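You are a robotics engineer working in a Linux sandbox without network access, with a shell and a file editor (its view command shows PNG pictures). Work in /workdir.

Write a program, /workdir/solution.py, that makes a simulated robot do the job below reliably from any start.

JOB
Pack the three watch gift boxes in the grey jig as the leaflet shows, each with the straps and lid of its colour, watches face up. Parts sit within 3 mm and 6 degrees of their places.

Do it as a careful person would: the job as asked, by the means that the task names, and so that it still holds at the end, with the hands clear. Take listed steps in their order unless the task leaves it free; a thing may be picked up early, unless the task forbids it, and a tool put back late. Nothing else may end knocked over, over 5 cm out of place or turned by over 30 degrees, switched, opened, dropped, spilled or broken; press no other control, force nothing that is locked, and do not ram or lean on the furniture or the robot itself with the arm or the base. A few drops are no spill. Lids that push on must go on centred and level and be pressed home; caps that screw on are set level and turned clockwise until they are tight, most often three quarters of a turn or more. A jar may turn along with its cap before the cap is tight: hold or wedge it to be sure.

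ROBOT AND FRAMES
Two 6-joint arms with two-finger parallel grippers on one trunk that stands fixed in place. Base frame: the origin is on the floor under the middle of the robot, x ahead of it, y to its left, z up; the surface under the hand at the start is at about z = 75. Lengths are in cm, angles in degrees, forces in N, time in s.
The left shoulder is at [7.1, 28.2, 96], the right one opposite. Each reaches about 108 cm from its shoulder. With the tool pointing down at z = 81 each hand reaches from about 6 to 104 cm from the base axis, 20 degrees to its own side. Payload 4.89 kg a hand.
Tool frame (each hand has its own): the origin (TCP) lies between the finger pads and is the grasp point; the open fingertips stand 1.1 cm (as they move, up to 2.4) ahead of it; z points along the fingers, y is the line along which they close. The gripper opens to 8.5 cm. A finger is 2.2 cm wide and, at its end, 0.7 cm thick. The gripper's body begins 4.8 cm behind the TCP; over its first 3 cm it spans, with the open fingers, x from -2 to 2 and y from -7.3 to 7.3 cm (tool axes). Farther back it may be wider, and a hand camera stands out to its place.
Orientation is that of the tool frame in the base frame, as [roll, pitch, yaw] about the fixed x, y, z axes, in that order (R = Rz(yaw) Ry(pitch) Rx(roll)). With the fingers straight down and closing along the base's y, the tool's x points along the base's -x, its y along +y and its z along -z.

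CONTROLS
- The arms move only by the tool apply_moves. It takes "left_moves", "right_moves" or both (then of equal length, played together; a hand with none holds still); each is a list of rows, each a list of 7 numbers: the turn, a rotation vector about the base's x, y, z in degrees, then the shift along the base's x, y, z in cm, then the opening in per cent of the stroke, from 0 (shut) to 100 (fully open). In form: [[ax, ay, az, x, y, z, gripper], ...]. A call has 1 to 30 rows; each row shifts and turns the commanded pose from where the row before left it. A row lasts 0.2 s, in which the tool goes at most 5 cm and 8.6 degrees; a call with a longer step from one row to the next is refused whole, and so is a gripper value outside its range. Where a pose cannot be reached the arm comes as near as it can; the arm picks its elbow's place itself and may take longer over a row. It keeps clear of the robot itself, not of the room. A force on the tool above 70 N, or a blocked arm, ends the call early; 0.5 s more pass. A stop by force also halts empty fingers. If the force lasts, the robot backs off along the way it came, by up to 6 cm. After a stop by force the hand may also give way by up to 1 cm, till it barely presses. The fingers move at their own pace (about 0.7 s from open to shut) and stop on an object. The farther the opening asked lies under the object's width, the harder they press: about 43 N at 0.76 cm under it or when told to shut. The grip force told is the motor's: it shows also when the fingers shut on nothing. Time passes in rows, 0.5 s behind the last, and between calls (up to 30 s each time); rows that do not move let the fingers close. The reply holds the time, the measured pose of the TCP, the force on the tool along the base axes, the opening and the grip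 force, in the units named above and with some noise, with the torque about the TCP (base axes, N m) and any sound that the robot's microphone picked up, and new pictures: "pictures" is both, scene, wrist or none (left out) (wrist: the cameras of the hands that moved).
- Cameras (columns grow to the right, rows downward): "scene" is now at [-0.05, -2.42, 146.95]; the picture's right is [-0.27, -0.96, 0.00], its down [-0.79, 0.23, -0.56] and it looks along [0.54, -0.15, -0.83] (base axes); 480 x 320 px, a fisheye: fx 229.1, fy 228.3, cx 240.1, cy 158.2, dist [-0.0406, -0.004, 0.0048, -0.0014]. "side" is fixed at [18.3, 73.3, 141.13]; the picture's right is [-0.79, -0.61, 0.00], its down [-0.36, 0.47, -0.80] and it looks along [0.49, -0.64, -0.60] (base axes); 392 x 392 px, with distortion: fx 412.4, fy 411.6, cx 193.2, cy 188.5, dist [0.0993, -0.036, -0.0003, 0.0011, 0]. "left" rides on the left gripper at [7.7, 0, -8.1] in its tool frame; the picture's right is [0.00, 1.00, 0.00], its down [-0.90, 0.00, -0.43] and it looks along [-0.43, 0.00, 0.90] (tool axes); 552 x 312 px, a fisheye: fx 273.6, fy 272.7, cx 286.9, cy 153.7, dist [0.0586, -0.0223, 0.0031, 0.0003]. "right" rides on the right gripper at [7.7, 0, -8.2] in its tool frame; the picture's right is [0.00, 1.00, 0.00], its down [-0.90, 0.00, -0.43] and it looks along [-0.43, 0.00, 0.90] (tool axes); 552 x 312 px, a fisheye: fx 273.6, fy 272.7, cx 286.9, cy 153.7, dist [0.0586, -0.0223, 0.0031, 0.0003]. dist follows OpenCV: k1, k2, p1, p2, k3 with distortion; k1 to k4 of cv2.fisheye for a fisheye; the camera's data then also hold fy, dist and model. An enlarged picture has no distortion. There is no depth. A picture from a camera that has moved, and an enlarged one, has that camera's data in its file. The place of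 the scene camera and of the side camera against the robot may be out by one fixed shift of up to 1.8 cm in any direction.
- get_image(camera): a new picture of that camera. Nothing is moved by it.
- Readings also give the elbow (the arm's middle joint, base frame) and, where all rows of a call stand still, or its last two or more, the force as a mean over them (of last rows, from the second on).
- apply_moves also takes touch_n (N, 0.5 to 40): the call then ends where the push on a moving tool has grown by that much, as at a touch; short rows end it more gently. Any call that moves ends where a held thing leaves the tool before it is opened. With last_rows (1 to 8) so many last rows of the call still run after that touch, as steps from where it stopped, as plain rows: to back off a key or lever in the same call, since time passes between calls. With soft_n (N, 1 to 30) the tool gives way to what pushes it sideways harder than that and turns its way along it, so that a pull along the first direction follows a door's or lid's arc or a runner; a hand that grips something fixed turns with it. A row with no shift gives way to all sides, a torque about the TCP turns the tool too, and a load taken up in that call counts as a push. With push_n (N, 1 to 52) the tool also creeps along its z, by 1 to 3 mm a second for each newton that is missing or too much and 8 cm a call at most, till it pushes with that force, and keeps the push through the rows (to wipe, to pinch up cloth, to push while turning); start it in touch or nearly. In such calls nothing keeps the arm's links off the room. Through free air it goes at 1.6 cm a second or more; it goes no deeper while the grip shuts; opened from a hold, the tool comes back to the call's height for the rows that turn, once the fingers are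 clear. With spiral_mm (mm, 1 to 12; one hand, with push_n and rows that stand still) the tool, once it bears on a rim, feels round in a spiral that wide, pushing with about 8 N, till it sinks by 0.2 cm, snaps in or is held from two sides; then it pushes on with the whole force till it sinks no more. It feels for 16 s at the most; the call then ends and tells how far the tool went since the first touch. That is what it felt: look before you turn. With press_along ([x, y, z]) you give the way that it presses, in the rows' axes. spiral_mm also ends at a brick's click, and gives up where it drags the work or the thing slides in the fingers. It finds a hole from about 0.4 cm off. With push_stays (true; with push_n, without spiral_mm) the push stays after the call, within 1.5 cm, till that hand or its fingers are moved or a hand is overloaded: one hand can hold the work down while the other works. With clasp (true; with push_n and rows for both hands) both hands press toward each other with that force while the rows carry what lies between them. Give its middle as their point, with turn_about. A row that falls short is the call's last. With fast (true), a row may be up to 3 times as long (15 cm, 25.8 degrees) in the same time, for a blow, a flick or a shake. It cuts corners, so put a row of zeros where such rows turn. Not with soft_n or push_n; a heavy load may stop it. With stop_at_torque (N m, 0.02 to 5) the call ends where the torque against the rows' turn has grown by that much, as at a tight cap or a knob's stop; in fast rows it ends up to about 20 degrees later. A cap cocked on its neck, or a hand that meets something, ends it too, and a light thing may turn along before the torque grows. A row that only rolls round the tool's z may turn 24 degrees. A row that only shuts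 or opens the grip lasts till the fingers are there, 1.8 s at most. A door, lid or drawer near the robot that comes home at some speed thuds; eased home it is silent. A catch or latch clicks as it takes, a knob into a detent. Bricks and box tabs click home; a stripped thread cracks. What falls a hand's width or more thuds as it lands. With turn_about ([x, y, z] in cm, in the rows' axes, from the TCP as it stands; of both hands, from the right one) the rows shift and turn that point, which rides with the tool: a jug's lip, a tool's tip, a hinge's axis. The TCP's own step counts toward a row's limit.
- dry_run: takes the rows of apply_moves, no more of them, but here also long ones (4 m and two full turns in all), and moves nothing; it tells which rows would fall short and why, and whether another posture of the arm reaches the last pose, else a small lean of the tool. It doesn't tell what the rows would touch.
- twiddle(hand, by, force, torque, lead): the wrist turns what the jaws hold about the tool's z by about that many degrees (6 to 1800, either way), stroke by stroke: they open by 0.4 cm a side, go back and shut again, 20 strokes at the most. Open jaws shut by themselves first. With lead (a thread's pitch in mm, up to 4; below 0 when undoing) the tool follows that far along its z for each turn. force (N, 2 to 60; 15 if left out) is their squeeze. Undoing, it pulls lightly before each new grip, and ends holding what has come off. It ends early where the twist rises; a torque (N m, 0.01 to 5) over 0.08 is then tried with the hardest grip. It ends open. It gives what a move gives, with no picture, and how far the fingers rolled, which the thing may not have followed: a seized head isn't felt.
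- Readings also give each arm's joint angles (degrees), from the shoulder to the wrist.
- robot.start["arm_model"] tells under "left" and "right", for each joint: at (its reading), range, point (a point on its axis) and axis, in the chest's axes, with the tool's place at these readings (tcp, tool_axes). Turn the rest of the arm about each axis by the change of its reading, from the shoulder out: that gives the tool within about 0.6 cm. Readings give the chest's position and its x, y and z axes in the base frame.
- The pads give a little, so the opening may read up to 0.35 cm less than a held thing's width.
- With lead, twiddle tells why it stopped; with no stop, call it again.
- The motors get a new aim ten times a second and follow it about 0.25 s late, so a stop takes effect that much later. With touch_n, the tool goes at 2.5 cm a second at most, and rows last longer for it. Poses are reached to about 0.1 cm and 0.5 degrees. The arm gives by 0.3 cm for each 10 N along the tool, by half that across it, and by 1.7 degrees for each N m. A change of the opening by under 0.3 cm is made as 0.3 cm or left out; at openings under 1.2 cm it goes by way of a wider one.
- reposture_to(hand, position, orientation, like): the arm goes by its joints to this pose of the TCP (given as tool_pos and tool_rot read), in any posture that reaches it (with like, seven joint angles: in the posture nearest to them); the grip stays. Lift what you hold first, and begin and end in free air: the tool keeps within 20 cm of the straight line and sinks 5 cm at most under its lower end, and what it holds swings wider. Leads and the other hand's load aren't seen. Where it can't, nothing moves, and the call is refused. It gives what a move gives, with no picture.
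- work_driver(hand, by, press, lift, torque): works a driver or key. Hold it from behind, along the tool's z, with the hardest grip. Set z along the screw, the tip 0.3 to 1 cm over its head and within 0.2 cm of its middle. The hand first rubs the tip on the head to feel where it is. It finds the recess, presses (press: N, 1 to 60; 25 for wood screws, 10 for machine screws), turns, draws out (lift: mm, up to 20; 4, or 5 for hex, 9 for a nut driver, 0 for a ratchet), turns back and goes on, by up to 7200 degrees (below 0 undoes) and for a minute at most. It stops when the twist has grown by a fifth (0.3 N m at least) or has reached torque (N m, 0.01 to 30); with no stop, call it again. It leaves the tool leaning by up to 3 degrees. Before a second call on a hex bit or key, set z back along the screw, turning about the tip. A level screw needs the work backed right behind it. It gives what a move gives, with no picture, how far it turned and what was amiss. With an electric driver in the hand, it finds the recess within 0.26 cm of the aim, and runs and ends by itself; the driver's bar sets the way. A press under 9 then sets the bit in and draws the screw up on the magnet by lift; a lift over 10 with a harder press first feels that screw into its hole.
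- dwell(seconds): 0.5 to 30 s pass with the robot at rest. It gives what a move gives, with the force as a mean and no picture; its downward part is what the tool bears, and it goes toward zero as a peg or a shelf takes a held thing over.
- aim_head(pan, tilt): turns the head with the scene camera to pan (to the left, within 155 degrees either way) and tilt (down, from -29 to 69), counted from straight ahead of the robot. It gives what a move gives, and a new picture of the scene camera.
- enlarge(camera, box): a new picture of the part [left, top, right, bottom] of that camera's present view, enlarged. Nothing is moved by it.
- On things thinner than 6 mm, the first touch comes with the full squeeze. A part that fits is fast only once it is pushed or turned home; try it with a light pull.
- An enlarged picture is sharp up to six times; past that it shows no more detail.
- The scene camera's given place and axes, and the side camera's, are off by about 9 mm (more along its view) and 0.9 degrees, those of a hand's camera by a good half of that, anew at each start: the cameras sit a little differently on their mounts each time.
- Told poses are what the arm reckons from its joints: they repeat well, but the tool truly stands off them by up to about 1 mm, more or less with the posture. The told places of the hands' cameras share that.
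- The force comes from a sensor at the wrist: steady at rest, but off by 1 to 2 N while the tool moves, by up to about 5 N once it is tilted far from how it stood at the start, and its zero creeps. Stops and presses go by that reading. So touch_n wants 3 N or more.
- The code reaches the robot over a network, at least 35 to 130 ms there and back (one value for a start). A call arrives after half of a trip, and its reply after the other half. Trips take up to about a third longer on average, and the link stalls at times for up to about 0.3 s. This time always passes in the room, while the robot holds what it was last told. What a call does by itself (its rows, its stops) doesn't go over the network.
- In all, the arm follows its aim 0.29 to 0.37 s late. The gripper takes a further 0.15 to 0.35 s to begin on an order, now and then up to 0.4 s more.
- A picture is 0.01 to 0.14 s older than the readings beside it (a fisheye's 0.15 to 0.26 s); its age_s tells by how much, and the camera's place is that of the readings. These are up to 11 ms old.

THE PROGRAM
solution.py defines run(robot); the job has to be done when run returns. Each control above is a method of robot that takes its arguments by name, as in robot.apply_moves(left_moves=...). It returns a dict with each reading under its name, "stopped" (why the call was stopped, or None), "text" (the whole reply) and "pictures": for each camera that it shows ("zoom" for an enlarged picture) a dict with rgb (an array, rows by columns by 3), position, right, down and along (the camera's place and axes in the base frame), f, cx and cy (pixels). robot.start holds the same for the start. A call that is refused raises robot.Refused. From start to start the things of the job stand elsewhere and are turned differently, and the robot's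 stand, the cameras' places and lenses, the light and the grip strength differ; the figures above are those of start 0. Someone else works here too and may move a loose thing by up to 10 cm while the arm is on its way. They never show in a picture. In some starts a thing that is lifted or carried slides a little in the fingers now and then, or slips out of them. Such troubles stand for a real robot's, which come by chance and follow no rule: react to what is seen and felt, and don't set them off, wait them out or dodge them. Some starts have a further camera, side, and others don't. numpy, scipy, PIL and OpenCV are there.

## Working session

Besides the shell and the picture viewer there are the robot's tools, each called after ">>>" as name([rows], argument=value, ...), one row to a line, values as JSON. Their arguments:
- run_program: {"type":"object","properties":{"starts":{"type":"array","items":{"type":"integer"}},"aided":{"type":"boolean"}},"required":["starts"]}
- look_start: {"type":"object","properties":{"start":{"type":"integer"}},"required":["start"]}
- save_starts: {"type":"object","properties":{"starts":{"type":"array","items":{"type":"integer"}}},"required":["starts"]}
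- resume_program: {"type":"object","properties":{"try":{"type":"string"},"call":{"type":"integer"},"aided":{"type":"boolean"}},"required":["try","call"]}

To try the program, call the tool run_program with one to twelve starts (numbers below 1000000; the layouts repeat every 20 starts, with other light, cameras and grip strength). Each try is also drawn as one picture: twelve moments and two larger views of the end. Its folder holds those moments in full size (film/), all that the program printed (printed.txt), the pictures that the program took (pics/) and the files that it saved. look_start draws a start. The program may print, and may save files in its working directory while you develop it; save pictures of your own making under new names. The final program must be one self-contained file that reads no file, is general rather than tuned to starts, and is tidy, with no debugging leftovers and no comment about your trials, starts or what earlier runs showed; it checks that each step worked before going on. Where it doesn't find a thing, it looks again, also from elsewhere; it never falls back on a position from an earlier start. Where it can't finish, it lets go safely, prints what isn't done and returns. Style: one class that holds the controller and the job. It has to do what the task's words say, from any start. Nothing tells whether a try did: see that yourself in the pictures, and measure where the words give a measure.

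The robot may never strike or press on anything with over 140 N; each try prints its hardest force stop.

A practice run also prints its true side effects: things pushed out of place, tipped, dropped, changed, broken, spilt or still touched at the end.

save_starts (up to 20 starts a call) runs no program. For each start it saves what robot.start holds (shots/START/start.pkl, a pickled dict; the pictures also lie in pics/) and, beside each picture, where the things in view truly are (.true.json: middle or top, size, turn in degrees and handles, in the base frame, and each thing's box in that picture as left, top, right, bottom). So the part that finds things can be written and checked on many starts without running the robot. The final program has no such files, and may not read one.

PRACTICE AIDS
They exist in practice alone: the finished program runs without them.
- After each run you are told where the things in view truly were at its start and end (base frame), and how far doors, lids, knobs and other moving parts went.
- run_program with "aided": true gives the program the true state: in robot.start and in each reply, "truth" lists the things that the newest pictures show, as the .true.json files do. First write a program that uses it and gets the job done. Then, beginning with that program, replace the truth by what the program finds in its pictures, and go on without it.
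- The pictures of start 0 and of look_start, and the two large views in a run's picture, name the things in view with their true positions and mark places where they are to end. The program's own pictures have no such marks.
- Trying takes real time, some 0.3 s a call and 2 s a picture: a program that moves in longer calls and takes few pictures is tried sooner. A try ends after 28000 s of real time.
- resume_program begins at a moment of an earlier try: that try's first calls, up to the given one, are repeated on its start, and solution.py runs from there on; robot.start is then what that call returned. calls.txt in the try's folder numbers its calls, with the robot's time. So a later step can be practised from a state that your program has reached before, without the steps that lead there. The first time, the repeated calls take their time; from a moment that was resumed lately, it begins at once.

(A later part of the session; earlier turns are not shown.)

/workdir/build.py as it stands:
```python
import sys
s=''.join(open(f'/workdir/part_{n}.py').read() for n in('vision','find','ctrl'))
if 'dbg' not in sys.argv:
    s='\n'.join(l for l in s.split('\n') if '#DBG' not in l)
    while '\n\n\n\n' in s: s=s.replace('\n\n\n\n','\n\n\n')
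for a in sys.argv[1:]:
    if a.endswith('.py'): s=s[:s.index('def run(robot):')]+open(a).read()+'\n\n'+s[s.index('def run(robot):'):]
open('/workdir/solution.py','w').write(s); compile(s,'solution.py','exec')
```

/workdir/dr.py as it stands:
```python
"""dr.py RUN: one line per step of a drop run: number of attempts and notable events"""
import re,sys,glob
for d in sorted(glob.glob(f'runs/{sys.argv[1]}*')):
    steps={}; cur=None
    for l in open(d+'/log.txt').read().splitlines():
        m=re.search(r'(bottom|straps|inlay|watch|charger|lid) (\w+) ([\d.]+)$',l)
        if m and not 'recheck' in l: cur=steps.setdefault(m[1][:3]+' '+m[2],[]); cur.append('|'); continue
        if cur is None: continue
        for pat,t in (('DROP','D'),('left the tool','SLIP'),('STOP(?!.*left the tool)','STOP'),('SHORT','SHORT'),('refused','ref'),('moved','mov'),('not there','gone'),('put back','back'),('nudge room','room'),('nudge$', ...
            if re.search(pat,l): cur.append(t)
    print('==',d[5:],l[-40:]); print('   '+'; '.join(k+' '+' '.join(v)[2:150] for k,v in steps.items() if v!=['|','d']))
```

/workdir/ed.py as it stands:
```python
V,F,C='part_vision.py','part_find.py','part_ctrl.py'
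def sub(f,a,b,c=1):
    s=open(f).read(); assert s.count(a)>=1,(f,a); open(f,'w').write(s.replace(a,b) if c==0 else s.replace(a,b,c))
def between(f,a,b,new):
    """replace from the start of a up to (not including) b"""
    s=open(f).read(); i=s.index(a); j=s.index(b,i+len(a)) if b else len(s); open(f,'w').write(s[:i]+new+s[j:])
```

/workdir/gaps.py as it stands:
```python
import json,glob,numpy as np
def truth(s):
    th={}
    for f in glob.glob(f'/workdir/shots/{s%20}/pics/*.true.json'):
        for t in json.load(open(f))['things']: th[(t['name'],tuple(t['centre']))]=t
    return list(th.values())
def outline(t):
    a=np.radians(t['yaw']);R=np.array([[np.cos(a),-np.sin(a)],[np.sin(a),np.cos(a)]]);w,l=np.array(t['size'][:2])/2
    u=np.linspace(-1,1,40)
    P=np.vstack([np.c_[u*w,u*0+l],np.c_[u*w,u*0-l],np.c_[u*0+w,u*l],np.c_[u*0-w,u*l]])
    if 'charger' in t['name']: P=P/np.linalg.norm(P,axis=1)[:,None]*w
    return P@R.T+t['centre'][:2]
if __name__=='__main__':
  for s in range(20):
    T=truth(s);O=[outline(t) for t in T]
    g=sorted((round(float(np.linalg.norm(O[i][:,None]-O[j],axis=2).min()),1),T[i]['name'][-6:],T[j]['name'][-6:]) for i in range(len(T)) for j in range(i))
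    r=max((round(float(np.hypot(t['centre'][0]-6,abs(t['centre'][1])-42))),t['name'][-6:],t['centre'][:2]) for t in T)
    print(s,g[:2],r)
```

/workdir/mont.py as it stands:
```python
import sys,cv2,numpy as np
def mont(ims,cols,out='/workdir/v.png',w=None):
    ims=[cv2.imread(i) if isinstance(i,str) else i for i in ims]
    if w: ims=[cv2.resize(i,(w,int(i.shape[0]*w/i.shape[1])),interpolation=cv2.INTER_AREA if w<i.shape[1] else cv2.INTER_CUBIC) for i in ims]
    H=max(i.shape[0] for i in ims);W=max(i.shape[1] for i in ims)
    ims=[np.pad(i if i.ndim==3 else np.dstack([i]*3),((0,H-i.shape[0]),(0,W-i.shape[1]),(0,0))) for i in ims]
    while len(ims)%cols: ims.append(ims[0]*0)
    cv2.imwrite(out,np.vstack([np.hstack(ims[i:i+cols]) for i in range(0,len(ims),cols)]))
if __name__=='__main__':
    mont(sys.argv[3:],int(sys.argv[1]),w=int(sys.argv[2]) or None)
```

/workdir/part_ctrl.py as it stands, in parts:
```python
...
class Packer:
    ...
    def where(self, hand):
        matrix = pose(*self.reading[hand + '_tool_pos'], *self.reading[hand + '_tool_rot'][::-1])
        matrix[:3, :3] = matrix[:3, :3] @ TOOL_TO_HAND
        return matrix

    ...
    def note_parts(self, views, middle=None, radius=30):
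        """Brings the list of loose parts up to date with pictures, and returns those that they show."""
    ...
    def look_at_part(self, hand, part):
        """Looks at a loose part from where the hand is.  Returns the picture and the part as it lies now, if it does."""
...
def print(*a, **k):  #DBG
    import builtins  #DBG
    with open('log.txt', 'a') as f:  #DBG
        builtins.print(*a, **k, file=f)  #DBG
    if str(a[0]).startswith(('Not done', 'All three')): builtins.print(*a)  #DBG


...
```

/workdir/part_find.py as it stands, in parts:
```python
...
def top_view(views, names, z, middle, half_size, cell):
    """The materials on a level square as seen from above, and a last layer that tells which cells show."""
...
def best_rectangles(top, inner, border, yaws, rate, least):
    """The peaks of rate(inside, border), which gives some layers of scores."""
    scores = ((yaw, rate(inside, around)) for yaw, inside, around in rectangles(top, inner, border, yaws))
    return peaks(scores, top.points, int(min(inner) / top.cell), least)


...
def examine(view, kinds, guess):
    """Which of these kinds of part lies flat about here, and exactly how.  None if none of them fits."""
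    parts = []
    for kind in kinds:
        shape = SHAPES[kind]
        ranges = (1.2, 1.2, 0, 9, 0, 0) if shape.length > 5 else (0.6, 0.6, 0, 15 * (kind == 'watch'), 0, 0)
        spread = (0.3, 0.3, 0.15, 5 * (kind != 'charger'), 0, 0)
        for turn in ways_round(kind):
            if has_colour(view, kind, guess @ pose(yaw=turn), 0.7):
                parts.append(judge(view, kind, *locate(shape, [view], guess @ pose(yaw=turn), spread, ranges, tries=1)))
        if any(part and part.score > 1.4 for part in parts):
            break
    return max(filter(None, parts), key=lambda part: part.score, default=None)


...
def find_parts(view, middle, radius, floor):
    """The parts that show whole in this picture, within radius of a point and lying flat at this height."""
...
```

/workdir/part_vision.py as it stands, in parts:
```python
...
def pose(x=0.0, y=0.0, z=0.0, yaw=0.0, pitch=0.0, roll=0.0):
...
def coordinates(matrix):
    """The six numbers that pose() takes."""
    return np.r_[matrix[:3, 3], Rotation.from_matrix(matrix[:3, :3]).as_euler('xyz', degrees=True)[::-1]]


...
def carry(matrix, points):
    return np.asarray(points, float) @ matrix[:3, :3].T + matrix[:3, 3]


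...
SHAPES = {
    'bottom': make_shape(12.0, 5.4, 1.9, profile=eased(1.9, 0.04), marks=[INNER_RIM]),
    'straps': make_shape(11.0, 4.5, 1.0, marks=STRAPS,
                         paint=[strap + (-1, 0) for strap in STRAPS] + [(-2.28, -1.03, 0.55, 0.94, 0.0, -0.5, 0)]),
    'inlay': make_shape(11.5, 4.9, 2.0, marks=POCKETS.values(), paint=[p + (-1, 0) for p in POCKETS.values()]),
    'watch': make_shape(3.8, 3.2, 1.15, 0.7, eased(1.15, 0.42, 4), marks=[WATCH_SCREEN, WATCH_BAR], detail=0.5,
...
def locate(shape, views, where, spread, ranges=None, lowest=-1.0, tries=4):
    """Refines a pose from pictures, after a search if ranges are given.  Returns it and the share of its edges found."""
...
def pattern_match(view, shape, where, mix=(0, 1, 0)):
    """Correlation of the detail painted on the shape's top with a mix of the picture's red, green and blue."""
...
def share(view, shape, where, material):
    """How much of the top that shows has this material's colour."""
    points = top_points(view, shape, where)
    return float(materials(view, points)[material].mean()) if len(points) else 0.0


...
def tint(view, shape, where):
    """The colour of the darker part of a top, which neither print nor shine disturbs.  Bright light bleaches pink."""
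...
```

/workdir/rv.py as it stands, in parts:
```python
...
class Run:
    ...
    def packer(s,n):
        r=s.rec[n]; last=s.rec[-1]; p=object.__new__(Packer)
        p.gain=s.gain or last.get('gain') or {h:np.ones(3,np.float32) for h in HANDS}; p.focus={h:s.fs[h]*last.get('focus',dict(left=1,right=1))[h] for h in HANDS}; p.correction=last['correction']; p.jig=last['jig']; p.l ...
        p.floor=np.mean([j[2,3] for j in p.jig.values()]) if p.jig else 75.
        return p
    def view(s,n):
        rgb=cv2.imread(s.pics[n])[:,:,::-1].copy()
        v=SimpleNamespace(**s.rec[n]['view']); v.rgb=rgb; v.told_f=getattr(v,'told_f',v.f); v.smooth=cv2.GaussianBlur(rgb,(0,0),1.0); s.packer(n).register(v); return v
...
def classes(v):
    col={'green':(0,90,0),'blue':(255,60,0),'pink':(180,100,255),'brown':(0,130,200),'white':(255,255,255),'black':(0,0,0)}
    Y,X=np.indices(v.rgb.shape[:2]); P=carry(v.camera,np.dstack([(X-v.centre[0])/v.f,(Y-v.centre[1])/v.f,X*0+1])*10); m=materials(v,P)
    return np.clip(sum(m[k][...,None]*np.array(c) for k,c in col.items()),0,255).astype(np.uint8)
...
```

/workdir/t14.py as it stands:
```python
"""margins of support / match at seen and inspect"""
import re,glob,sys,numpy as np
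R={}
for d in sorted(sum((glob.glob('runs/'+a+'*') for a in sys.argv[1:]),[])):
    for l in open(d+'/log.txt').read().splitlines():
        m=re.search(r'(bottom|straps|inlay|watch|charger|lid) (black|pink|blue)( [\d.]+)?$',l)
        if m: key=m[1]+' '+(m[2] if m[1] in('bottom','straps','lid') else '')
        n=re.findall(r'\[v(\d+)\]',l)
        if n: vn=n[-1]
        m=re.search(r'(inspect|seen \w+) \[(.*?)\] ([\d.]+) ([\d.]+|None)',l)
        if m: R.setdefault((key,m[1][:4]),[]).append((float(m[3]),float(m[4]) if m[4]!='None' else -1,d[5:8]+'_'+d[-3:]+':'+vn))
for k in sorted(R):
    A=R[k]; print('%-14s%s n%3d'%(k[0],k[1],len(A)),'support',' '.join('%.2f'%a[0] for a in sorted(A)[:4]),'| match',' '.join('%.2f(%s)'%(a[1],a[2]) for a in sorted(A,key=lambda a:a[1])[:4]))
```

View /workdir/v.png

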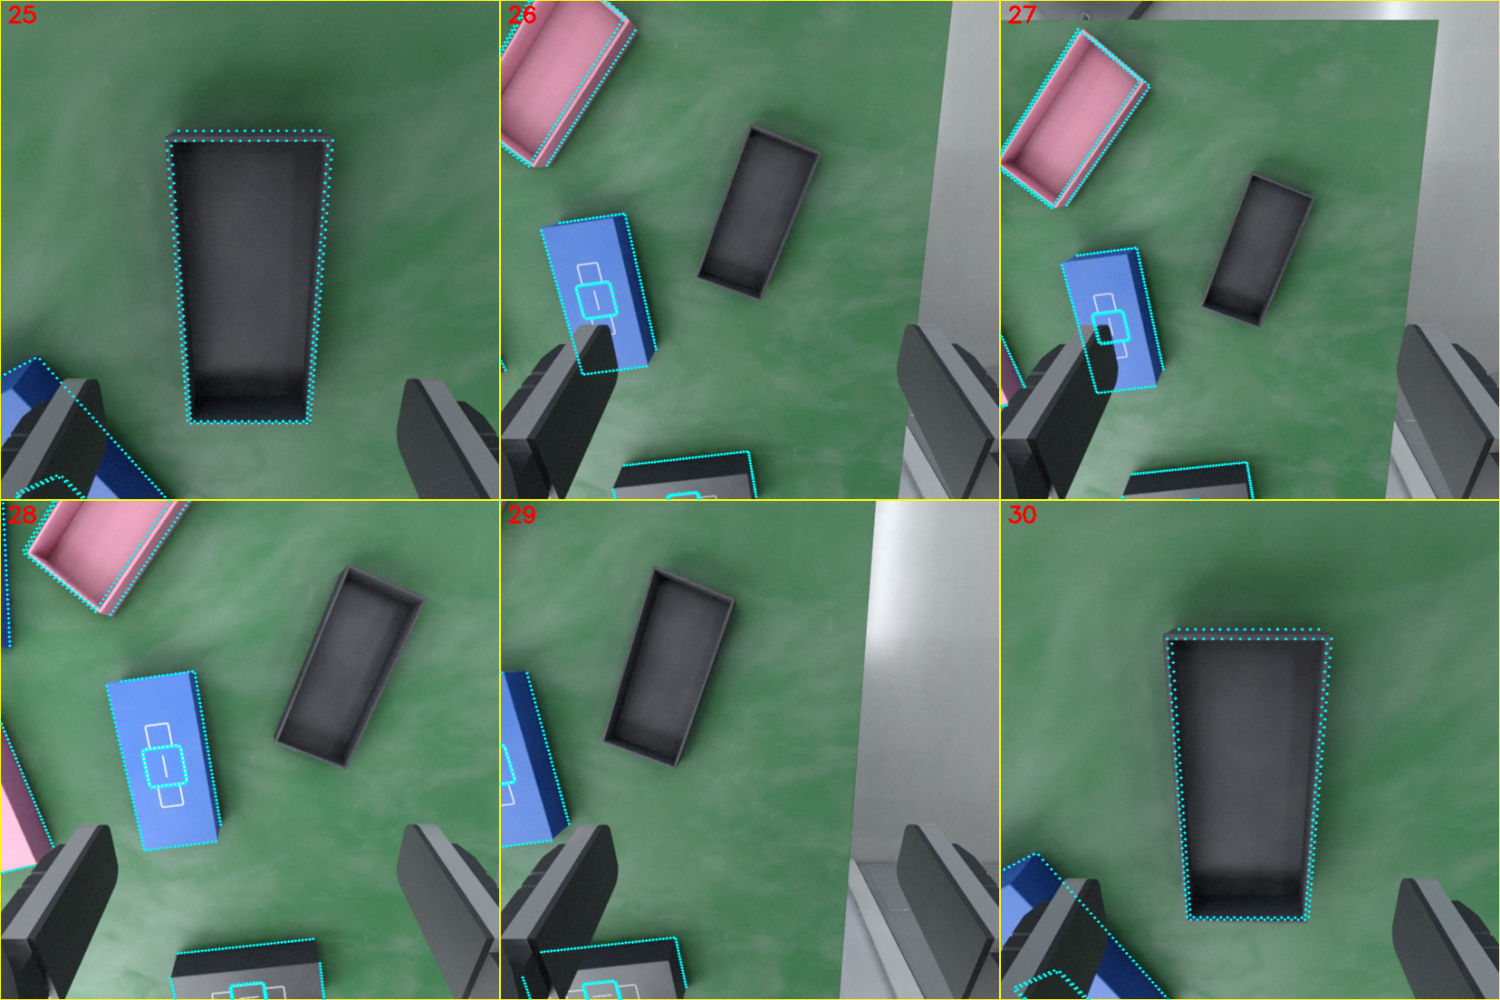

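```bash
cd /workdir && export OMP_NUM_THREADS=1; python3 - <<'E'
from rv import *
r=Run('029_start340')
J=S.judge
def judge(view,kind,where,support):
    q=J(view,kind,where,support)
    if np.hypot(*(where[:2,3]-(63.6,42.4)))<3: print('    ',kind,coordinates(where).round(2),round(support,2),q and round(q.match,2),'green',round(share(view,SHAPES[kind],where,'green'),2),'white',round(share(view,SHAPES[kind],where,'white'),2),tint(view,SHAPES[kind],where))
    return q
S.judge=judge
for n in (25,26,30):
    v=r.view(n); p=r.packer(n); print(n)
    print([(q.kind,q.colour,round(q.score,2)) for q in find_parts(v,np.array([63.6,42.4]),10,p.floor)])
    top = top_view([v], ('neutral', 'pink', 'blue', 'brown'), p.floor + 1.5, (63.6,42.4), 17, 0.25)
    def long_part(inside, around):
        contrast = inside - around - (1 - around[..., 4:])
        pale = np.maximum(contrast[..., :1], 0) * np.float32([0, 1, 1, 1])
        return (contrast[..., :4] + pale) * (inside[..., :4] > 0.2)
    print(np.round(best_rectangles(top, (11.8, 5.2), 1.0, range(0, 180, 6), long_part, 0.2),1).tolist())
    w=pose(63.56,42.4,p.floor,-21.09); print(locate(SHAPES['bottom'],[v],w,(.2,.2,.15,1,0,0))[1], v.gain)
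ims=[classes(r.view(n)) for n in (25,26,28)]
cv2.imwrite('v.png',np.hstack(ims)[::2,::2])
E
```

```text
25
     lid [ 63.94  42.25  74.38 159.     0.     0.  ] 0.36 None green 0.03 white 0.0 black
     straps [ 63.18  42.04  74.67 158.86   0.     0.  ] 0.25 None green 0.0 white 0.0 black
     straps [ 63.48  42.94  75.14 -22.09   0.     0.  ] 0.2 None green 0.0 white 0.0 black
     bottom [ 63.51  42.41  74.78 158.92   0.     0.  ] 0.6 0.68 green 0.0 white 0.0 black
[('bottom', 'black', 1.28)]
[[0.0, 63.6, 42.4, 156.0]]
0.61470678928923 [1.05 1.   0.96]
26
     lid [ 63.28  42.75  75.02 158.9    0.     0.  ] 0.35 None green 0.04 white 0.0 black
     straps [ 64.05  41.92  74.99 158.93   0.     0.  ] 0.26 None green 0.0 white 0.0 black
     straps [ 64.41  42.75  74.89 -20.82   0.     0.  ] 0.23 None green 0.0 white 0.0 black
     bottom [ 63.6   42.43  74.63 158.87   0.     0.  ] 0.6 0.67 green 0.0 white 0.0 black
[('bottom', 'black', 1.27)]
[[0.0, 63.6, 42.4, 156.0], [2.0, 66.1, 32.2, 90.0], [2.0, 68.8, 31.4, 30.0], [0.0, 64.4, 56.9, 0.0], [1.0, 54.8, 29.9, 126.0]]
0.6041651021619491 [1.05 1.   0.96]
30
     lid [ 64.    42.53  74.96 158.9    0.     0.  ] 0.31 None green 0.09 white 0.0 black
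     straps [ 63.08  42.11  74.88 158.9    0.     0.  ] 0.24 None green 0.0 white 0.0 black
     straps [ 63.33  42.94  74.95 -20.93   0.     0.  ] 0.19 None green 0.0 white 0.0 black
     bottom [ 63.54  42.42  74.79 158.91   0.     0.  ] 0.6 0.67 green 0.0 white 0.0 black
[('bottom', 'black', 1.27)]
[[0.0, 63.6, 42.4, 156.0]]
0.6263031722373783 [1.05 1.   0.96]
```

View /workdir/v.png

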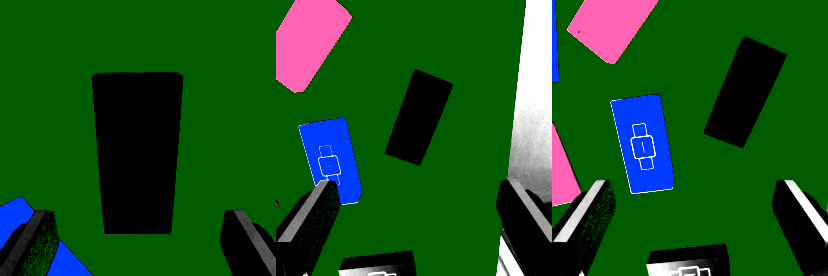

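```bash
cd /workdir && export OMP_NUM_THREADS=1; python3 - <<'E'
from rv import *
r=Run('029_start340')
for n in (25,26):
    v=r.view(n); p=r.packer(n); p.loose=list(p.loose)
    print([(q.kind,q.colour,round(q.score,2),round(q.support,2),coordinates(q.pose).round(1)[:4].tolist()) for q in p.loose if q.pose[1,3]>25])
    if n==25:
        part=[q for q in p.loose if q.kind=='bottom' and q.colour=='black'][0]
        p.look_closely=lambda *a:v
        view,seen=p.look_at_part('left',part); print('seen',seen and seen.support)
    else:
        print(carry(v.hand,(4,0,0)), [(q.kind,q.colour,round(q.score,2)) for q in p.note_parts([v])])
        print([(q.kind,q.colour,round(q.score,2),coordinates(q.pose).round(1)[:4].tolist()) for q in find_parts(v,carry(v.hand,(4,0,0)),30,p.floor)])
E
head -8 runs/029_start340/log.txt | cut -c1-400 | tail -2
```

```text
[('lid', 'blue', 1.81, 0.87, [69.8, 30.3, 75.0, 7.8]), ('lid', 'black', 1.59, 0.72, [89.2, 36.1, 74.9, 97.7]), ('bottom', 'pink', 1.47, 0.77, [53.5, 28.4, 75.3, 140.5]), ('bottom', 'black', 1.31, 0.61, [63.6, 42.4, 74.8, 158.7])]
seen None
[('lid', 'blue', 1.81, 0.87, [69.8, 30.3, 75.0, 7.8]), ('lid', 'black', 1.59, 0.72, [89.2, 36.1, 74.9, 97.7]), ('bottom', 'pink', 1.47, 0.77, [53.5, 28.4, 75.3, 140.5])]
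[69.12 42.35 93.12] []
[]
bottom black 121.5
   [v25]   part not there
```

```bash
cd /workdir && export OMP_NUM_THREADS=1; python3 - <<'E'
from rv import *
r=Run('029_start340')
J=S.judge
def judge(view,kind,where,support):
    q=J(view,kind,where,support)
    if np.hypot(*(where[:2,3]-(63.6,42.4)))<3: print('    ',kind,coordinates(where).round(2),round(support,2),q and round(q.match,2),'logo',round(pattern_match(view, SHAPES['lid'], where @ pose(z=SHAPES[kind].height - 2.4)),2))
    return q
S.judge=judge
v=r.view(25); p=r.packer(25)
part=[q for q in p.loose if q.kind=='bottom' and q.colour=='black'][0]
print([(q.kind,q.colour,round(q.score,2)) for q in find_parts(v,part.pose[:2,3],10,p.floor)])
v=r.view(26)
print([(q.kind,q.colour,round(q.score,2)) for q in find_parts(v,carry(v.hand,(4,0,0)),30,p.floor)])
# how often does a jittered guess fail?
S.judge=J
rng=np.random.default_rng(0)
for n in (25,26):
    v=r.view(n); out=[]
    for k in range(16):
        g=pose(63.6,42.4,p.floor,158.9)@pose(*rng.uniform(-.3,.3,2),0,rng.uniform(-3,3))
        w,s=locate(SHAPES['bottom'],[v],g,(0.3,0.3,0.15,5,0,0),(1.2,1.2,0,9,0,0),tries=1)
        w2,s2=locate(SHAPES['bottom'],[v],w,(0.3,0.3,0.15,5,0,0),(.4,.4,0,2,0,0),tries=2)
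        out.append('%.2f>%.2f'%(s,s2))
    print(n,' '.join(out))
E
```

```text
     lid [ 63.4   42.46  74.4  159.03   0.     0.  ] 0.36 None logo 0.02
     straps [ 63.18  42.04  74.68 158.86   0.     0.  ] 0.24 None logo 0.0
     straps [ 63.51  42.97  74.94 -22.06   0.     0.  ] 0.2 None logo -0.01
     bottom [ 63.41  42.49  75.   158.93   0.     0.  ] 0.39 None logo 0.02
     watch [65.58 41.22 75.02 75.74  0.    0.  ] 0.11 None logo -0.01
     watch [  65.58   41.22   75.02 -104.26    0.      0.  ] 0.11 None logo -0.01
     watch [ 65.35  41.17  75.01 136.37   0.     0.  ] 0.07 None logo 0.01
     watch [ 65.35  41.18  75.01 -43.83   0.     0.  ] 0.08 None logo 0.01
[]
     lid [ 63.28  42.76  75.03 158.88   0.     0.  ] 0.36 None logo -0.01
     straps [ 63.4   42.89  74.95 158.8    0.     0.  ] 0.28 None logo -0.01
     straps [ 63.4   42.89  74.95 -21.15   0.     0.  ] 0.28 None logo -0.01
     bottom [ 63.54  42.47  74.82 158.82   0.     0.  ] 0.41 None logo 0.03
[]
25 0.60>0.61 0.61>0.62 0.56>0.62 0.61>0.62 0.61>0.62 0.59>0.61 0.59>0.62 0.58>0.61 0.41>0.61 0.60>0.61 0.60>0.61 0.61>0.62 0.40>0.46 0.61>0.62 0.61>0.62 0.60>0.62
26 0.57>0.61 0.42>0.61 0.60>0.61 0.59>0.61 0.60>0.61 0.51>0.61 0.59>0.61 0.53>0.61 0.60>0.61 0.57>0.61 0.60>0.61 0.60>0.61 0.60>0.61 0.41>0.61 0.60>0.61 0.60>0.61
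```

```bash
cd /workdir && export OMP_NUM_THREADS=1; python3 - <<'E'
from ed import *
sub(F,"""                parts.append(judge(view, kind, *locate(shape, [view], guess @ pose(yaw=turn), spread, ranges, tries=1)))
""","""                where, support = locate(shape, [view], guess @ pose(yaw=turn), spread, ranges, tries=1)
                if kind == 'bottom' and support > 0.3:
                    where, support = locate(shape, [view], where, spread, (0.4, 0.4, 0, 2, 0, 0), tries=2)
                parts.append(judge(view, kind, where, support))
""")
E
python3 build.py dbg; time python3 tfind2.py 013 2>&1 | tail -25; cat tfind2.py | head -40
```

```text
013_start106 1.6s/view missed [] hits 42 weakest [1.34, 1.44, 1.5]
   (11, 'charger', None, 49.0, -22.1, 0.61, 0.61, '')
   (12, 'charger', None, 48.9, -22.1, 0.61, 0.63, '')
013_start104 1.7s/view missed [] hits 44 weakest [1.37, 1.48, 1.49]
013_start107 1.6s/view missed [] hits 39 weakest [1.4, 1.48, 1.48]
   (7, 'charger', None, 55.4, -33.5, 0.6, 0.6, '')
   (8, 'charger', None, 55.6, -33.5, 0.52, 0.52, '')
   (11, 'charger', None, 55.5, -33.3, 0.56, 0.56, '')
013_start108 1.7s/view missed [] hits 49 weakest [1.41, 1.44, 1.52]
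   (1, 'bottom', 'black', 74.9, 38.8, 0.65, 0.7, 'black box bottom')
   (6, 'bottom', 'blue', 73.2, 24.7, 0.54, 0.68, '')
   (6, 'bottom', 'pink', 71.9, 12.7, 0.57, 0.69, 'pink box lid')
013_start110 1.5s/view missed [] hits 35 weakest [1.38, 1.48, 1.49]
013_start112 1.7s/view missed [] hits 48 weakest [1.43, 1.52, 1.54]
   (12, 'charger', None, 45.4, -12.3, 0.57, 0.57, '')
from rv import *
from gaps import truth
import time
def check(R,ns):
    T=truth(R.start); hit={i:[] for i in range(len(T))}; extra=[]; t0=time.time()
    for n in ns:
        v=R.view(n); p=R.packer(30)
        for q in find_parts(v,carry(v.hand,(4,0,0))[:2],30,p.floor):
            if not p.on_table(q.pose[:3,3]): continue
            d=[np.hypot(*(q.pose[:2,3]-t['centre'][:2])) for t in T]; i=int(np.argmin(d)); nm=T[i]['name']
            ok=d[i]<1 and {'straps':'strap'}.get(q.kind,q.kind) in nm and (not q.colour or q.colour in nm)
            dy=wrap(coordinates(q.pose)[3]-T[i]['yaw']-90)
            if ok and q.kind in('straps','inlay','watch') and abs(dy)>8: ok=False
            if not ok and d[i]>2.5 and q.score>1.3 and (q.kind,q.colour) in (('lid','blue'),('charger',None)): continue
            if ok: hit[i].append(round(q.score,2))
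            else: extra.append((n,q.kind,q.colour,*q.pose[:2,3].round(1).tolist(),round(q.support,2),round(q.match,2),nm if d[i]<4 else ''))
    print(R.dir[-12:],'%.1fs/view'%((time.time()-t0)/len(ns)),'missed',[(T[i]['name'],T[i]['centre'][:2]) for i in hit if not hit[i]],'hits',sum(map(len,hit.values())),'weakest',sorted(max(h) for h in hit.values() if h)[:3])
    for e in extra: print('  ',e)
def one(name):
    R=Run(name)
    if R.rec[-1].get('gain') is None:
        g={}
        for h,cs in (('left',(18,19,20)),('right',(13,14,15))):
            grey = carry(R.packer(20).jig[h], corners(np.linspace(-5, 5, 20), np.linspace(-13, 13, 40), (PLATE_HEIGHT,)))
            g[h]=white_gain(np.vstack([sample(v.rgb, project(v, grey[shows(v, grey)])) for v in map(R.view,cs)]))
        R.gain=g
    first=[n for n in range(13,30) if R.rec[n]['view']['name']=='left'][0]
    check(R,list(range(1,13))+[first]); sys.stdout.flush()
if __name__=='__main__':
    from multiprocessing import Pool
    cv2.setNumThreads(1)
    with Pool(2) as P: P.map(one,[d[5:] for a in sys.argv[1:] for d in sorted(glob.glob('runs/'+a+'*'))],1)
real	1m6.541s
user	2m3.489s
sys	0m4.006s
```

>>> run_program(starts=[342,343,344,345,346,347])

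```text
start 342: the program ran to its end; ended at 777 s after 475 calls; force stops 0; side effects: none; picture: runs/030_start342/film.png
truly, at the start (base frame, cm): black box bottom middle [47.1, 26.0, 75.9], turned -112.0 degrees; black strap pack middle [46.1, -46.8, 75.5], turned -60.0 degrees; brown box inlay middle [75.1, -26.8, 76.0], turned -7.0 degrees; finished smartwatch middle [46.6, 2.1, 75.6], turned 3.0 degrees; round white charger middle [49.7, -17.4, 75.5], turned -25.0 degrees; black box lid middle [79.1, 32.1, 76.2], turned -92.0 degrees; pink box bottom middle [52.8, 43.6, 75.9], turned 81.0 degrees; pink strap pack middle [59.2, -26.9, 75.5], turned 72.0 degrees; brown box inlay middle [64.5, -36.3, 76.0], turned -90.0 degrees; finished smartwatch middle [71.7, -12.5, 75.6], turned -90.0 degrees; round white charger middle [40.9, 2.5, 75.5], turned -136.0 degrees; pink box lid middle [72.3, 12.5, 76.2], turned -171.0 degrees; blue box bottom middle [44.9, 11.1, 75.9], turned 71.0 degrees; blue strap pack middle [42.6, -33.2, 75.5], turned -158.0 degrees; brown box inlay middle [81.8, -44.7, 76.0], turned -144.0 degrees; finished smartwatch middle [46.9, -8.0, 75.6], turned -111.0 degrees
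truly, at the end (base frame, cm): black box bottom middle [62.4, 4.5, 76.5], turned -90.0 degrees; black strap pack middle [62.5, 4.5, 76.3], turned -89.0 degrees; brown box inlay middle [62.5, -5.0, 77.8], turned -90.0 degrees; finished smartwatch middle [64.9, -5.1, 78.9], turned -91.0 degrees; round white charger middle [59.4, 4.5, 78.9], turned -25.0 degrees; black box lid middle [62.4, 4.5, 78.7], turned -90.0 degrees; pink box bottom middle [62.5, -5.0, 76.5], turned 90.0 degrees; pink strap pack middle [62.5, -4.9, 76.3], turned -90.0 degrees; brown box inlay middle [62.4, 4.5, 77.8], turned -90.0 degrees; finished smartwatch middle [64.8, -14.5, 78.9], turned -90.0 degrees; round white charger middle [59.4, -14.5, 78.9], turned -136.0 degrees; pink box lid middle [62.5, -5.0, 78.7], turned -90.0 degrees; blue box bottom middle [62.4, -14.5, 76.5], turned 90.0 degrees; blue strap pack middle [62.5, -14.5, 76.3], turned -88.0 degrees; brown box inlay middle [62.4, -14.5, 77.8], turned -90.0 degrees; finished smartwatch middle [64.8, 4.5, 78.9], turned -90.0 degrees
All three boxes are packed.

start 343: the program ran to its end; ended at 807 s after 472 calls; force stops 0; side effects: none; picture: runs/030_start343/film.png
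truly, at the start (base frame, cm): black box bottom middle [61.4, 31.1, 75.9], turned -91.0 degrees; black strap pack middle [60.6, -43.0, 75.5], turned -77.0 degrees; brown box inlay middle [80.0, -21.3, 76.0], turned -69.0 degrees; finished smartwatch middle [61.0, -17.1, 75.6], turned -146.0 degrees; round white charger middle [57.0, 11.8, 75.5], turned 137.0 degrees; black box lid middle [88.8, 44.3, 76.2], turned -84.0 degrees; pink box bottom middle [68.3, 49.5, 75.9], turned 52.0 degrees; pink strap pack middle [62.3, -23.9, 75.5], turned -91.0 degrees; brown box inlay middle [87.2, -33.9, 76.0], turned 114.0 degrees; finished smartwatch middle [58.9, -5.6, 75.6], turned -8.0 degrees; round white charger middle [88.7, -12.3, 75.5], turned 38.0 degrees; pink box lid middle [78.3, 21.2, 76.2], turned -88.0 degrees; blue box bottom middle [65.3, 18.8, 75.9], turned 8.0 degrees; blue strap pack middle [63.6, -33.2, 75.5], turned -105.0 degrees; brown box inlay middle [81.8, -46.4, 76.0], turned -41.0 degrees; finished smartwatch middle [61.7, 3.6, 75.6], turned -91.0 degrees
truly, at the end (base frame, cm): black box bottom middle [77.5, 9.5, 76.5], turned -90.0 degrees; black strap pack middle [77.4, 9.5, 76.3], turned -91.0 degrees; brown box inlay middle [77.5, 9.6, 77.8], turned -90.0 degrees; finished smartwatch middle [79.8, -9.5, 78.9], turned -90.0 degrees; round white charger middle [74.5, -0.1, 78.9], turned 137.0 degrees; black box lid middle [77.5, 9.6, 78.7], turned -90.0 degrees; pink box bottom middle [77.5, 0.0, 76.5], turned 90.0 degrees; pink strap pack middle [77.5, 0.0, 76.3], turned -89.0 degrees; brown box inlay middle [77.5, -0.1, 77.8], turned -90.0 degrees; finished smartwatch middle [79.8, 9.6, 78.9], turned -90.0 degrees; round white charger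 middle [74.5, 9.6, 78.9], turned 35.0 degrees; pink box lid middle [77.4, -0.1, 78.7], turned -90.0 degrees; blue box bottom middle [77.5, -9.5, 76.5], turned 90.0 degrees; blue strap pack middle [77.5, -9.4, 76.3], turned -90.0 degrees; brown box inlay middle [77.5, -9.5, 77.8], turned -90.0 degrees; finished smartwatch middle [79.9, -0.1, 78.9], turned -90.0 degrees
All three boxes are packed.

start 344: the program ran to its end; ended at 850 s after 546 calls; force stops 0; side effects: none; picture: runs/030_start344/film.png
truly, at the start (base frame, cm): black box bottom middle [54.0, 42.8, 75.9], turned -81.0 degrees; black strap pack middle [54.4, -39.9, 75.5], turned -93.0 degrees; brown box inlay middle [71.8, -11.8, 76.0], turned -77.0 degrees; finished smartwatch middle [71.7, 28.8, 75.6], turned -7.0 degrees; round white charger middle [42.8, 41.4, 75.5], turned -123.0 degrees; black box lid middle [70.6, 58.2, 76.2], turned -107.0 degrees; pink box bottom middle [50.6, 58.2, 75.9], turned 84.0 degrees; pink strap pack middle [56.0, -11.2, 75.5], turned -87.0 degrees; brown box inlay middle [69.2, -20.7, 76.0], turned -89.0 degrees; finished smartwatch middle [68.3, 37.4, 75.6], turned 169.0 degrees; round white charger middle [55.3, 18.7, 75.5], turned 47.0 degrees; pink box lid middle [87.2, 32.9, 76.2], turned -149.0 degrees; blue box bottom middle [51.5, 32.6, 75.9], turned -75.0 degrees; blue strap pack middle [54.4, -20.5, 75.5], turned 122.0 degrees; brown box inlay middle [73.8, -38.4, 76.0], turned -148.0 degrees; finished smartwatch middle [54.1, 5.5, 75.6], turned 37.0 degrees
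truly, at the end (base frame, cm): black box bottom middle [67.5, 19.4, 76.5], turned -90.0 degrees; black strap pack middle [67.5, 19.5, 76.3], turned -91.0 degrees; brown box inlay middle [67.5, 10.1, 77.8], turned -90.0 degrees; finished smartwatch middle [69.9, 19.5, 78.9], turned -90.0 degrees; round white charger middle [64.5, 10.1, 78.9], turned -124.0 degrees; black box lid middle [67.5, 19.5, 78.7], turned -90.0 degrees; pink box bottom middle [67.5, 10.1, 76.5], turned 90.0 degrees; pink strap pack middle [67.4, 10.0, 76.3], turned -88.0 degrees; brown box inlay middle [67.5, 0.5, 77.8], turned -90.0 degrees; finished smartwatch middle [69.8, 10.1, 78.9], turned -90.0 degrees; round white charger middle [64.5, 19.4, 78.9], turned 48.0 degrees; pink box lid middle [67.5, 10.1, 78.7], turned -90.0 degrees; blue box bottom middle [67.5, 0.5, 76.5], turned -90.0 degrees; blue strap pack middle [67.4, 0.5, 76.3], turned -92.0 degrees; brown box inlay middle [67.4, 19.5, 77.8], turned -90.0 degrees; finished smartwatch middle [69.9, 0.5, 78.9], turned -90.0 degrees
All three boxes are packed.

start 345: the program ran to its end; ended at 713 s after 442 calls; force stops 0; side effects: none; picture: runs/030_start345/film.png
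truly, at the start (base frame, cm): black box bottom middle [59.7, 25.0, 75.9], turned -73.0 degrees; black strap pack middle [63.0, -53.0, 75.5], turned 109.0 degrees; brown box inlay middle [94.8, -33.4, 76.0], turned -78.0 degrees; finished smartwatch middle [58.8, -7.4, 75.6], turned 139.0 degrees; round white charger middle [61.1, 0.4, 75.5], turned 50.0 degrees; black box lid middle [81.7, 36.9, 76.2], turned 138.0 degrees; pink box bottom middle [60.0, 44.4, 75.9], turned -1.0 degrees; pink strap pack middle [73.2, -27.9, 75.5], turned 73.0 degrees; brown box inlay middle [73.6, -47.2, 76.0], turned 174.0 degrees; finished smartwatch middle [61.1, -26.0, 75.6], turned 71.0 degrees; round white charger middle [91.0, -1.2, 75.5], turned -172.0 degrees; pink box lid middle [79.5, 17.5, 76.2], turned -90.0 degrees; blue box bottom middle [59.9, 12.5, 75.9], turned -113.0 degrees; blue strap pack middle [61.1, -41.5, 75.5], turned 66.0 degrees; brown box inlay middle [90.1, -46.3, 76.0], turned -129.0 degrees; finished smartwatch middle [62.3, -15.5, 75.6], turned -103.0 degrees
truly, at the end (base frame, cm): black box bottom middle [77.5, 4.5, 76.5], turned -90.0 degrees; black strap pack middle [77.6, 4.5, 76.3], turned -90.0 degrees; brown box inlay middle [77.5, -5.0, 77.8], turned -90.0 degrees; finished smartwatch middle [79.9, 4.5, 78.9], turned -90.0 degrees; round white charger middle [74.5, 4.5, 78.9], turned 51.0 degrees; black box lid middle [77.5, 4.5, 78.7], turned 90.0 degrees; pink box bottom middle [77.5, -5.0, 76.5], turned -90.0 degrees; pink strap pack middle [77.5, -5.0, 76.3], turned -90.0 degrees; brown box inlay middle [77.5, 4.5, 77.8], turned -90.0 degrees; finished smartwatch middle [79.9, -5.1, 78.9], turned -90.0 degrees; round white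 charger middle [74.6, -5.0, 78.9], turned -170.0 degrees; pink box lid middle [77.5, -5.0, 78.7], turned -90.0 degrees; blue box bottom middle [77.5, -14.5, 76.5], turned -90.0 degrees; blue strap pack middle [77.5, -14.5, 76.3], turned -90.0 degrees; brown box inlay middle [77.5, -14.5, 77.8], turned -90.0 degrees; finished smartwatch middle [79.9, -14.5, 78.9], turned -90.0 degrees
All three boxes are packed.

start 346: the program ran to its end; ended at 734 s after 437 calls; force stops 0; side effects: none; picture: runs/030_start346/film.png
truly, at the start (base frame, cm): black box bottom middle [58.5, 33.0, 75.9], turned -17.0 degrees; black strap pack middle [49.4, -45.7, 75.5], turned 120.0 degrees; brown box inlay middle [71.8, -22.3, 76.0], turned -116.0 degrees; finished smartwatch middle [82.1, -5.6, 75.6], turned 85.0 degrees; round white charger middle [44.9, 41.9, 75.5], turned -94.0 degrees; black box lid middle [79.3, 41.5, 76.2], turned -122.0 degrees; pink box bottom middle [53.5, 50.2, 75.9], turned 13.0 degrees; pink strap pack middle [49.2, -15.0, 75.5], turned 92.0 degrees; brown box inlay middle [79.6, -37.4, 76.0], turned 75.0 degrees; finished smartwatch middle [53.5, -8.3, 75.6], turned 160.0 degrees; round white charger middle [42.9, 16.2, 75.5], turned 118.0 degrees; pink box lid middle [77.5, 20.5, 76.2], turned -93.0 degrees; blue box bottom middle [51.6, 17.4, 75.9], turned 166.0 degrees; blue strap pack middle [51.3, -33.9, 75.5], turned -135.0 degrees; brown box inlay middle [65.9, -41.1, 76.0], turned 137.0 degrees; finished smartwatch middle [57.4, -24.8, 75.6], turned -178.0 degrees
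truly, at the end (base frame, cm): black box bottom middle [67.5, 9.5, 76.5], turned -90.0 degrees; black strap pack middle [67.4, 9.5, 76.3], turned -90.0 degrees; brown box inlay middle [67.4, 9.6, 77.8], turned -90.0 degrees; finished smartwatch middle [69.8, -0.1, 78.9], turned -90.0 degrees; round white charger middle [64.5, 0.0, 78.9], turned -95.0 degrees; black box lid middle [67.4, 9.6, 78.7], turned -90.0 degrees; pink box bottom middle [67.5, 0.0, 76.5], turned 90.0 degrees; pink strap pack middle [67.5, -0.1, 76.3], turned -91.0 degrees; brown box inlay middle [67.5, 0.0, 77.8], turned -90.0 degrees; finished smartwatch middle [70.0, -9.6, 78.9], turned -90.0 degrees; round white charger middle [64.5, -9.6, 78.9], turned 119.0 degrees; pink box lid middle [67.5, -0.1, 78.7], turned -90.0 degrees; blue box bottom middle [67.6, -9.6, 76.5], turned 90.0 degrees; blue strap pack middle [67.6, -9.5, 76.3], turned -91.0 degrees; brown box inlay middle [67.5, -9.6, 77.8], turned -90.0 degrees; finished smartwatch middle [69.8, 9.6, 78.9], turned -90.0 degrees
All three boxes are packed.

start 347: the program ran to its end; ended at 750 s after 443 calls; force stops 0; side effects: none; picture: runs/030_start347/film.png
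truly, at the start (base frame, cm): black box bottom middle [57.3, 22.0, 75.9], turned 171.0 degrees; black strap pack middle [44.9, -45.4, 75.5], turned 60.0 degrees; brown box inlay middle [63.1, -33.6, 76.0], turned -16.0 degrees; finished smartwatch middle [53.3, 10.7, 75.6], turned -6.0 degrees; round white charger middle [39.7, 21.0, 75.5], turned 126.0 degrees; black box lid middle [62.4, 37.5, 76.2], turned 91.0 degrees; pink box bottom middle [43.0, 33.6, 75.9], turned -131.0 degrees; pink strap pack middle [37.8, -33.4, 75.5], turned -132.0 degrees; brown box inlay middle [67.2, -60.8, 76.0], turned -123.0 degrees; finished smartwatch middle [39.8, -7.2, 75.6], turned 117.0 degrees; round white charger middle [44.3, -12.9, 75.5], turned -92.0 degrees; pink box lid middle [69.3, 10.8, 76.2], turned 15.0 degrees; blue box bottom middle [40.4, 8.6, 75.9], turned -119.0 degrees; blue strap pack middle [49.1, -61.4, 75.5], turned -98.0 degrees; brown box inlay middle [61.1, -45.5, 76.0], turned 90.0 degrees; finished smartwatch middle [70.2, -3.1, 75.6], turned 3.0 degrees
truly, at the end (base frame, cm): black box bottom middle [57.5, -0.5, 76.5], turned 90.0 degrees; black strap pack middle [57.5, -0.5, 76.3], turned -91.0 degrees; brown box inlay middle [57.5, -9.9, 77.8], turned -90.0 degrees; finished smartwatch middle [59.8, -19.5, 78.9], turned -90.0 degrees; round white charger middle [54.6, -0.6, 78.9], turned 125.0 degrees; black box lid middle [57.5, -0.5, 78.7], turned 91.0 degrees; pink box bottom middle [57.5, -9.9, 76.5], turned -90.0 degrees; pink strap pack middle [57.6, -9.9, 76.3], turned -89.0 degrees; brown box inlay middle [57.4, -19.6, 77.8], turned -90.0 degrees; finished smartwatch middle [59.9, -9.9, 78.9], turned -90.0 degrees; round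 white charger middle [54.5, -9.9, 78.9], turned -92.0 degrees; pink box lid middle [57.5, -9.9, 78.7], turned 91.0 degrees; blue box bottom middle [57.4, -19.5, 76.5], turned -90.0 degrees; blue strap pack middle [57.6, -19.5, 76.3], turned -88.0 degrees; brown box inlay middle [57.5, -0.5, 77.8], turned -89.0 degrees; finished smartwatch middle [59.9, -0.5, 78.9], turned -90.0 degrees
All three boxes are packed.
```

```bash
cd /workdir && mkdir -p good030 && cp part_*.py solution.py good030/; python3 dr.py 030; python3 t14.py 030 | cut -c1-110; grep -h -E "SHORT|refused|room|put back" runs/030*/log.txt | cut -c1-200
```

```text
== 030_start342 All three boxes are packed.
   inl blue d tipped d; wat pink SLIP flat | d
== 030_start343 All three boxes are packed.
   str blue SLIP flat | d; inl black mov gone | d
== 030_start344 All three boxes are packed.
   inl black d tipped d tipped d tipped d tipped d d; wat pink SLIP flat | d; wat blue SLIP flat | d; lid blue d d
== 030_start345 All three boxes are packed.
   inl pink d tipped d
== 030_start346 All three boxes are packed.
   bot black mov d
== 030_start347 All three boxes are packed.
   inl blue d tipped d
bottom black  insp n  6 support 0.69 0.77 0.78 0.80 | match 0.69(030_342:30) 0.69(030_343:30) 0.69(030_345:30)
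bottom black  seen n  8 support 0.63 0.63 0.64 0.65 | match 0.66(030_346:27) 0.67(030_342:25) 0.69(030_343:25)
bottom blue   insp n  6 support 0.68 0.69 0.70 0.72 | match 0.68(030_347:42) 0.69(030_342:42) 0.70(030_343:42)
bottom blue   seen n  6 support 0.66 0.69 0.71 0.73 | match 0.68(030_345:37) 0.69(030_347:37) 0.70(030_342:37)
bottom pink   insp n  6 support 0.68 0.69 0.71 0.71 | match 0.69(030_342:36) 0.69(030_344:36) 0.69(030_346:39)
bottom pink   seen n  6 support 0.59 0.72 0.72 0.72 | match 0.66(030_342:31) 0.67(030_344:31) 0.69(030_347:31)
charger       insp n 18 support 0.81 0.83 0.83 0.85 | match 0.90(030_347:147) 0.91(030_344:171) 0.92(030_344:1
charger       seen n 18 support 0.71 0.74 0.80 0.83 | match 0.71(030_347:138) 0.74(030_343:148) 0.87(030_345:1
inlay         insp n 20 support 0.76 0.78 0.79 0.80 | match 0.92(030_344:133) 0.92(030_347:70) 0.92(030_347:77
inlay         seen n 19 support 0.78 0.79 0.81 0.83 | match 0.91(030_347:78) 0.92(030_344:92) 0.92(030_346:67)
lid black     insp n  6 support 0.87 0.89 0.91 0.93 | match 0.93(030_344:198) 0.93(030_346:154) 0.94(030_342:1
lid black     seen n  6 support 0.65 0.70 0.71 0.71 | match 0.92(030_346:148) 0.94(030_342:163) 0.94(030_343:1
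lid blue      insp n  6 support 0.91 0.91 0.92 0.92 | match 0.93(030_343:178) 0.94(030_342:183) 0.94(030_344:2
lid blue      seen n  6 support 0.93 0.94 0.95 0.95 | match 0.93(030_342:177) 0.93(030_345:162) 0.93(030_346:1
lid pink      insp n  6 support 0.87 0.89 0.90 0.90 | match 0.92(030_347:161) 0.94(030_342:176) 0.94(030_343:1
lid pink      seen n  6 support 0.93 0.94 0.95 0.96 | match 0.92(030_346:155) 0.92(030_347:155) 0.93(030_342:1
straps black  insp n  7 support 0.94 0.94 0.95 0.95 | match 0.90(030_343:49) 0.90(030_345:49) 0.91(030_342:49)
straps black  seen n  6 support 0.88 0.90 0.90 0.90 | match 0.91(030_343:43) 0.93(030_342:43) 0.93(030_344:43)
straps blue   insp n  7 support 0.93 0.94 0.94 0.94 | match 0.89(030_343:69) 0.89(030_343:72) 0.89(030_344:63)
straps blue   seen n  7 support 0.89 0.90 0.93 0.94 | match 0.91(030_343:63) 0.92(030_343:57) 0.92(030_347:57)
straps pink   insp n  7 support 0.88 0.89 0.89 0.90 | match 0.85(030_342:56) 0.85(030_343:56) 0.85(030_343:71)
straps pink   seen n  6 support 0.84 0.91 0.92 0.92 | match 0.92(030_344:50) 0.92(030_347:50) 0.93(030_342:50)
watch         insp n 25 support 0.47 0.49 0.50 0.51 | match 0.86(030_347:117) 0.89(030_344:149) 0.90(030_344:1
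watch         seen n 21 support 0.42 0.52 0.59 0.60 | match 0.89(030_346:98) 0.91(030_342:123) 0.93(030_344:13
```

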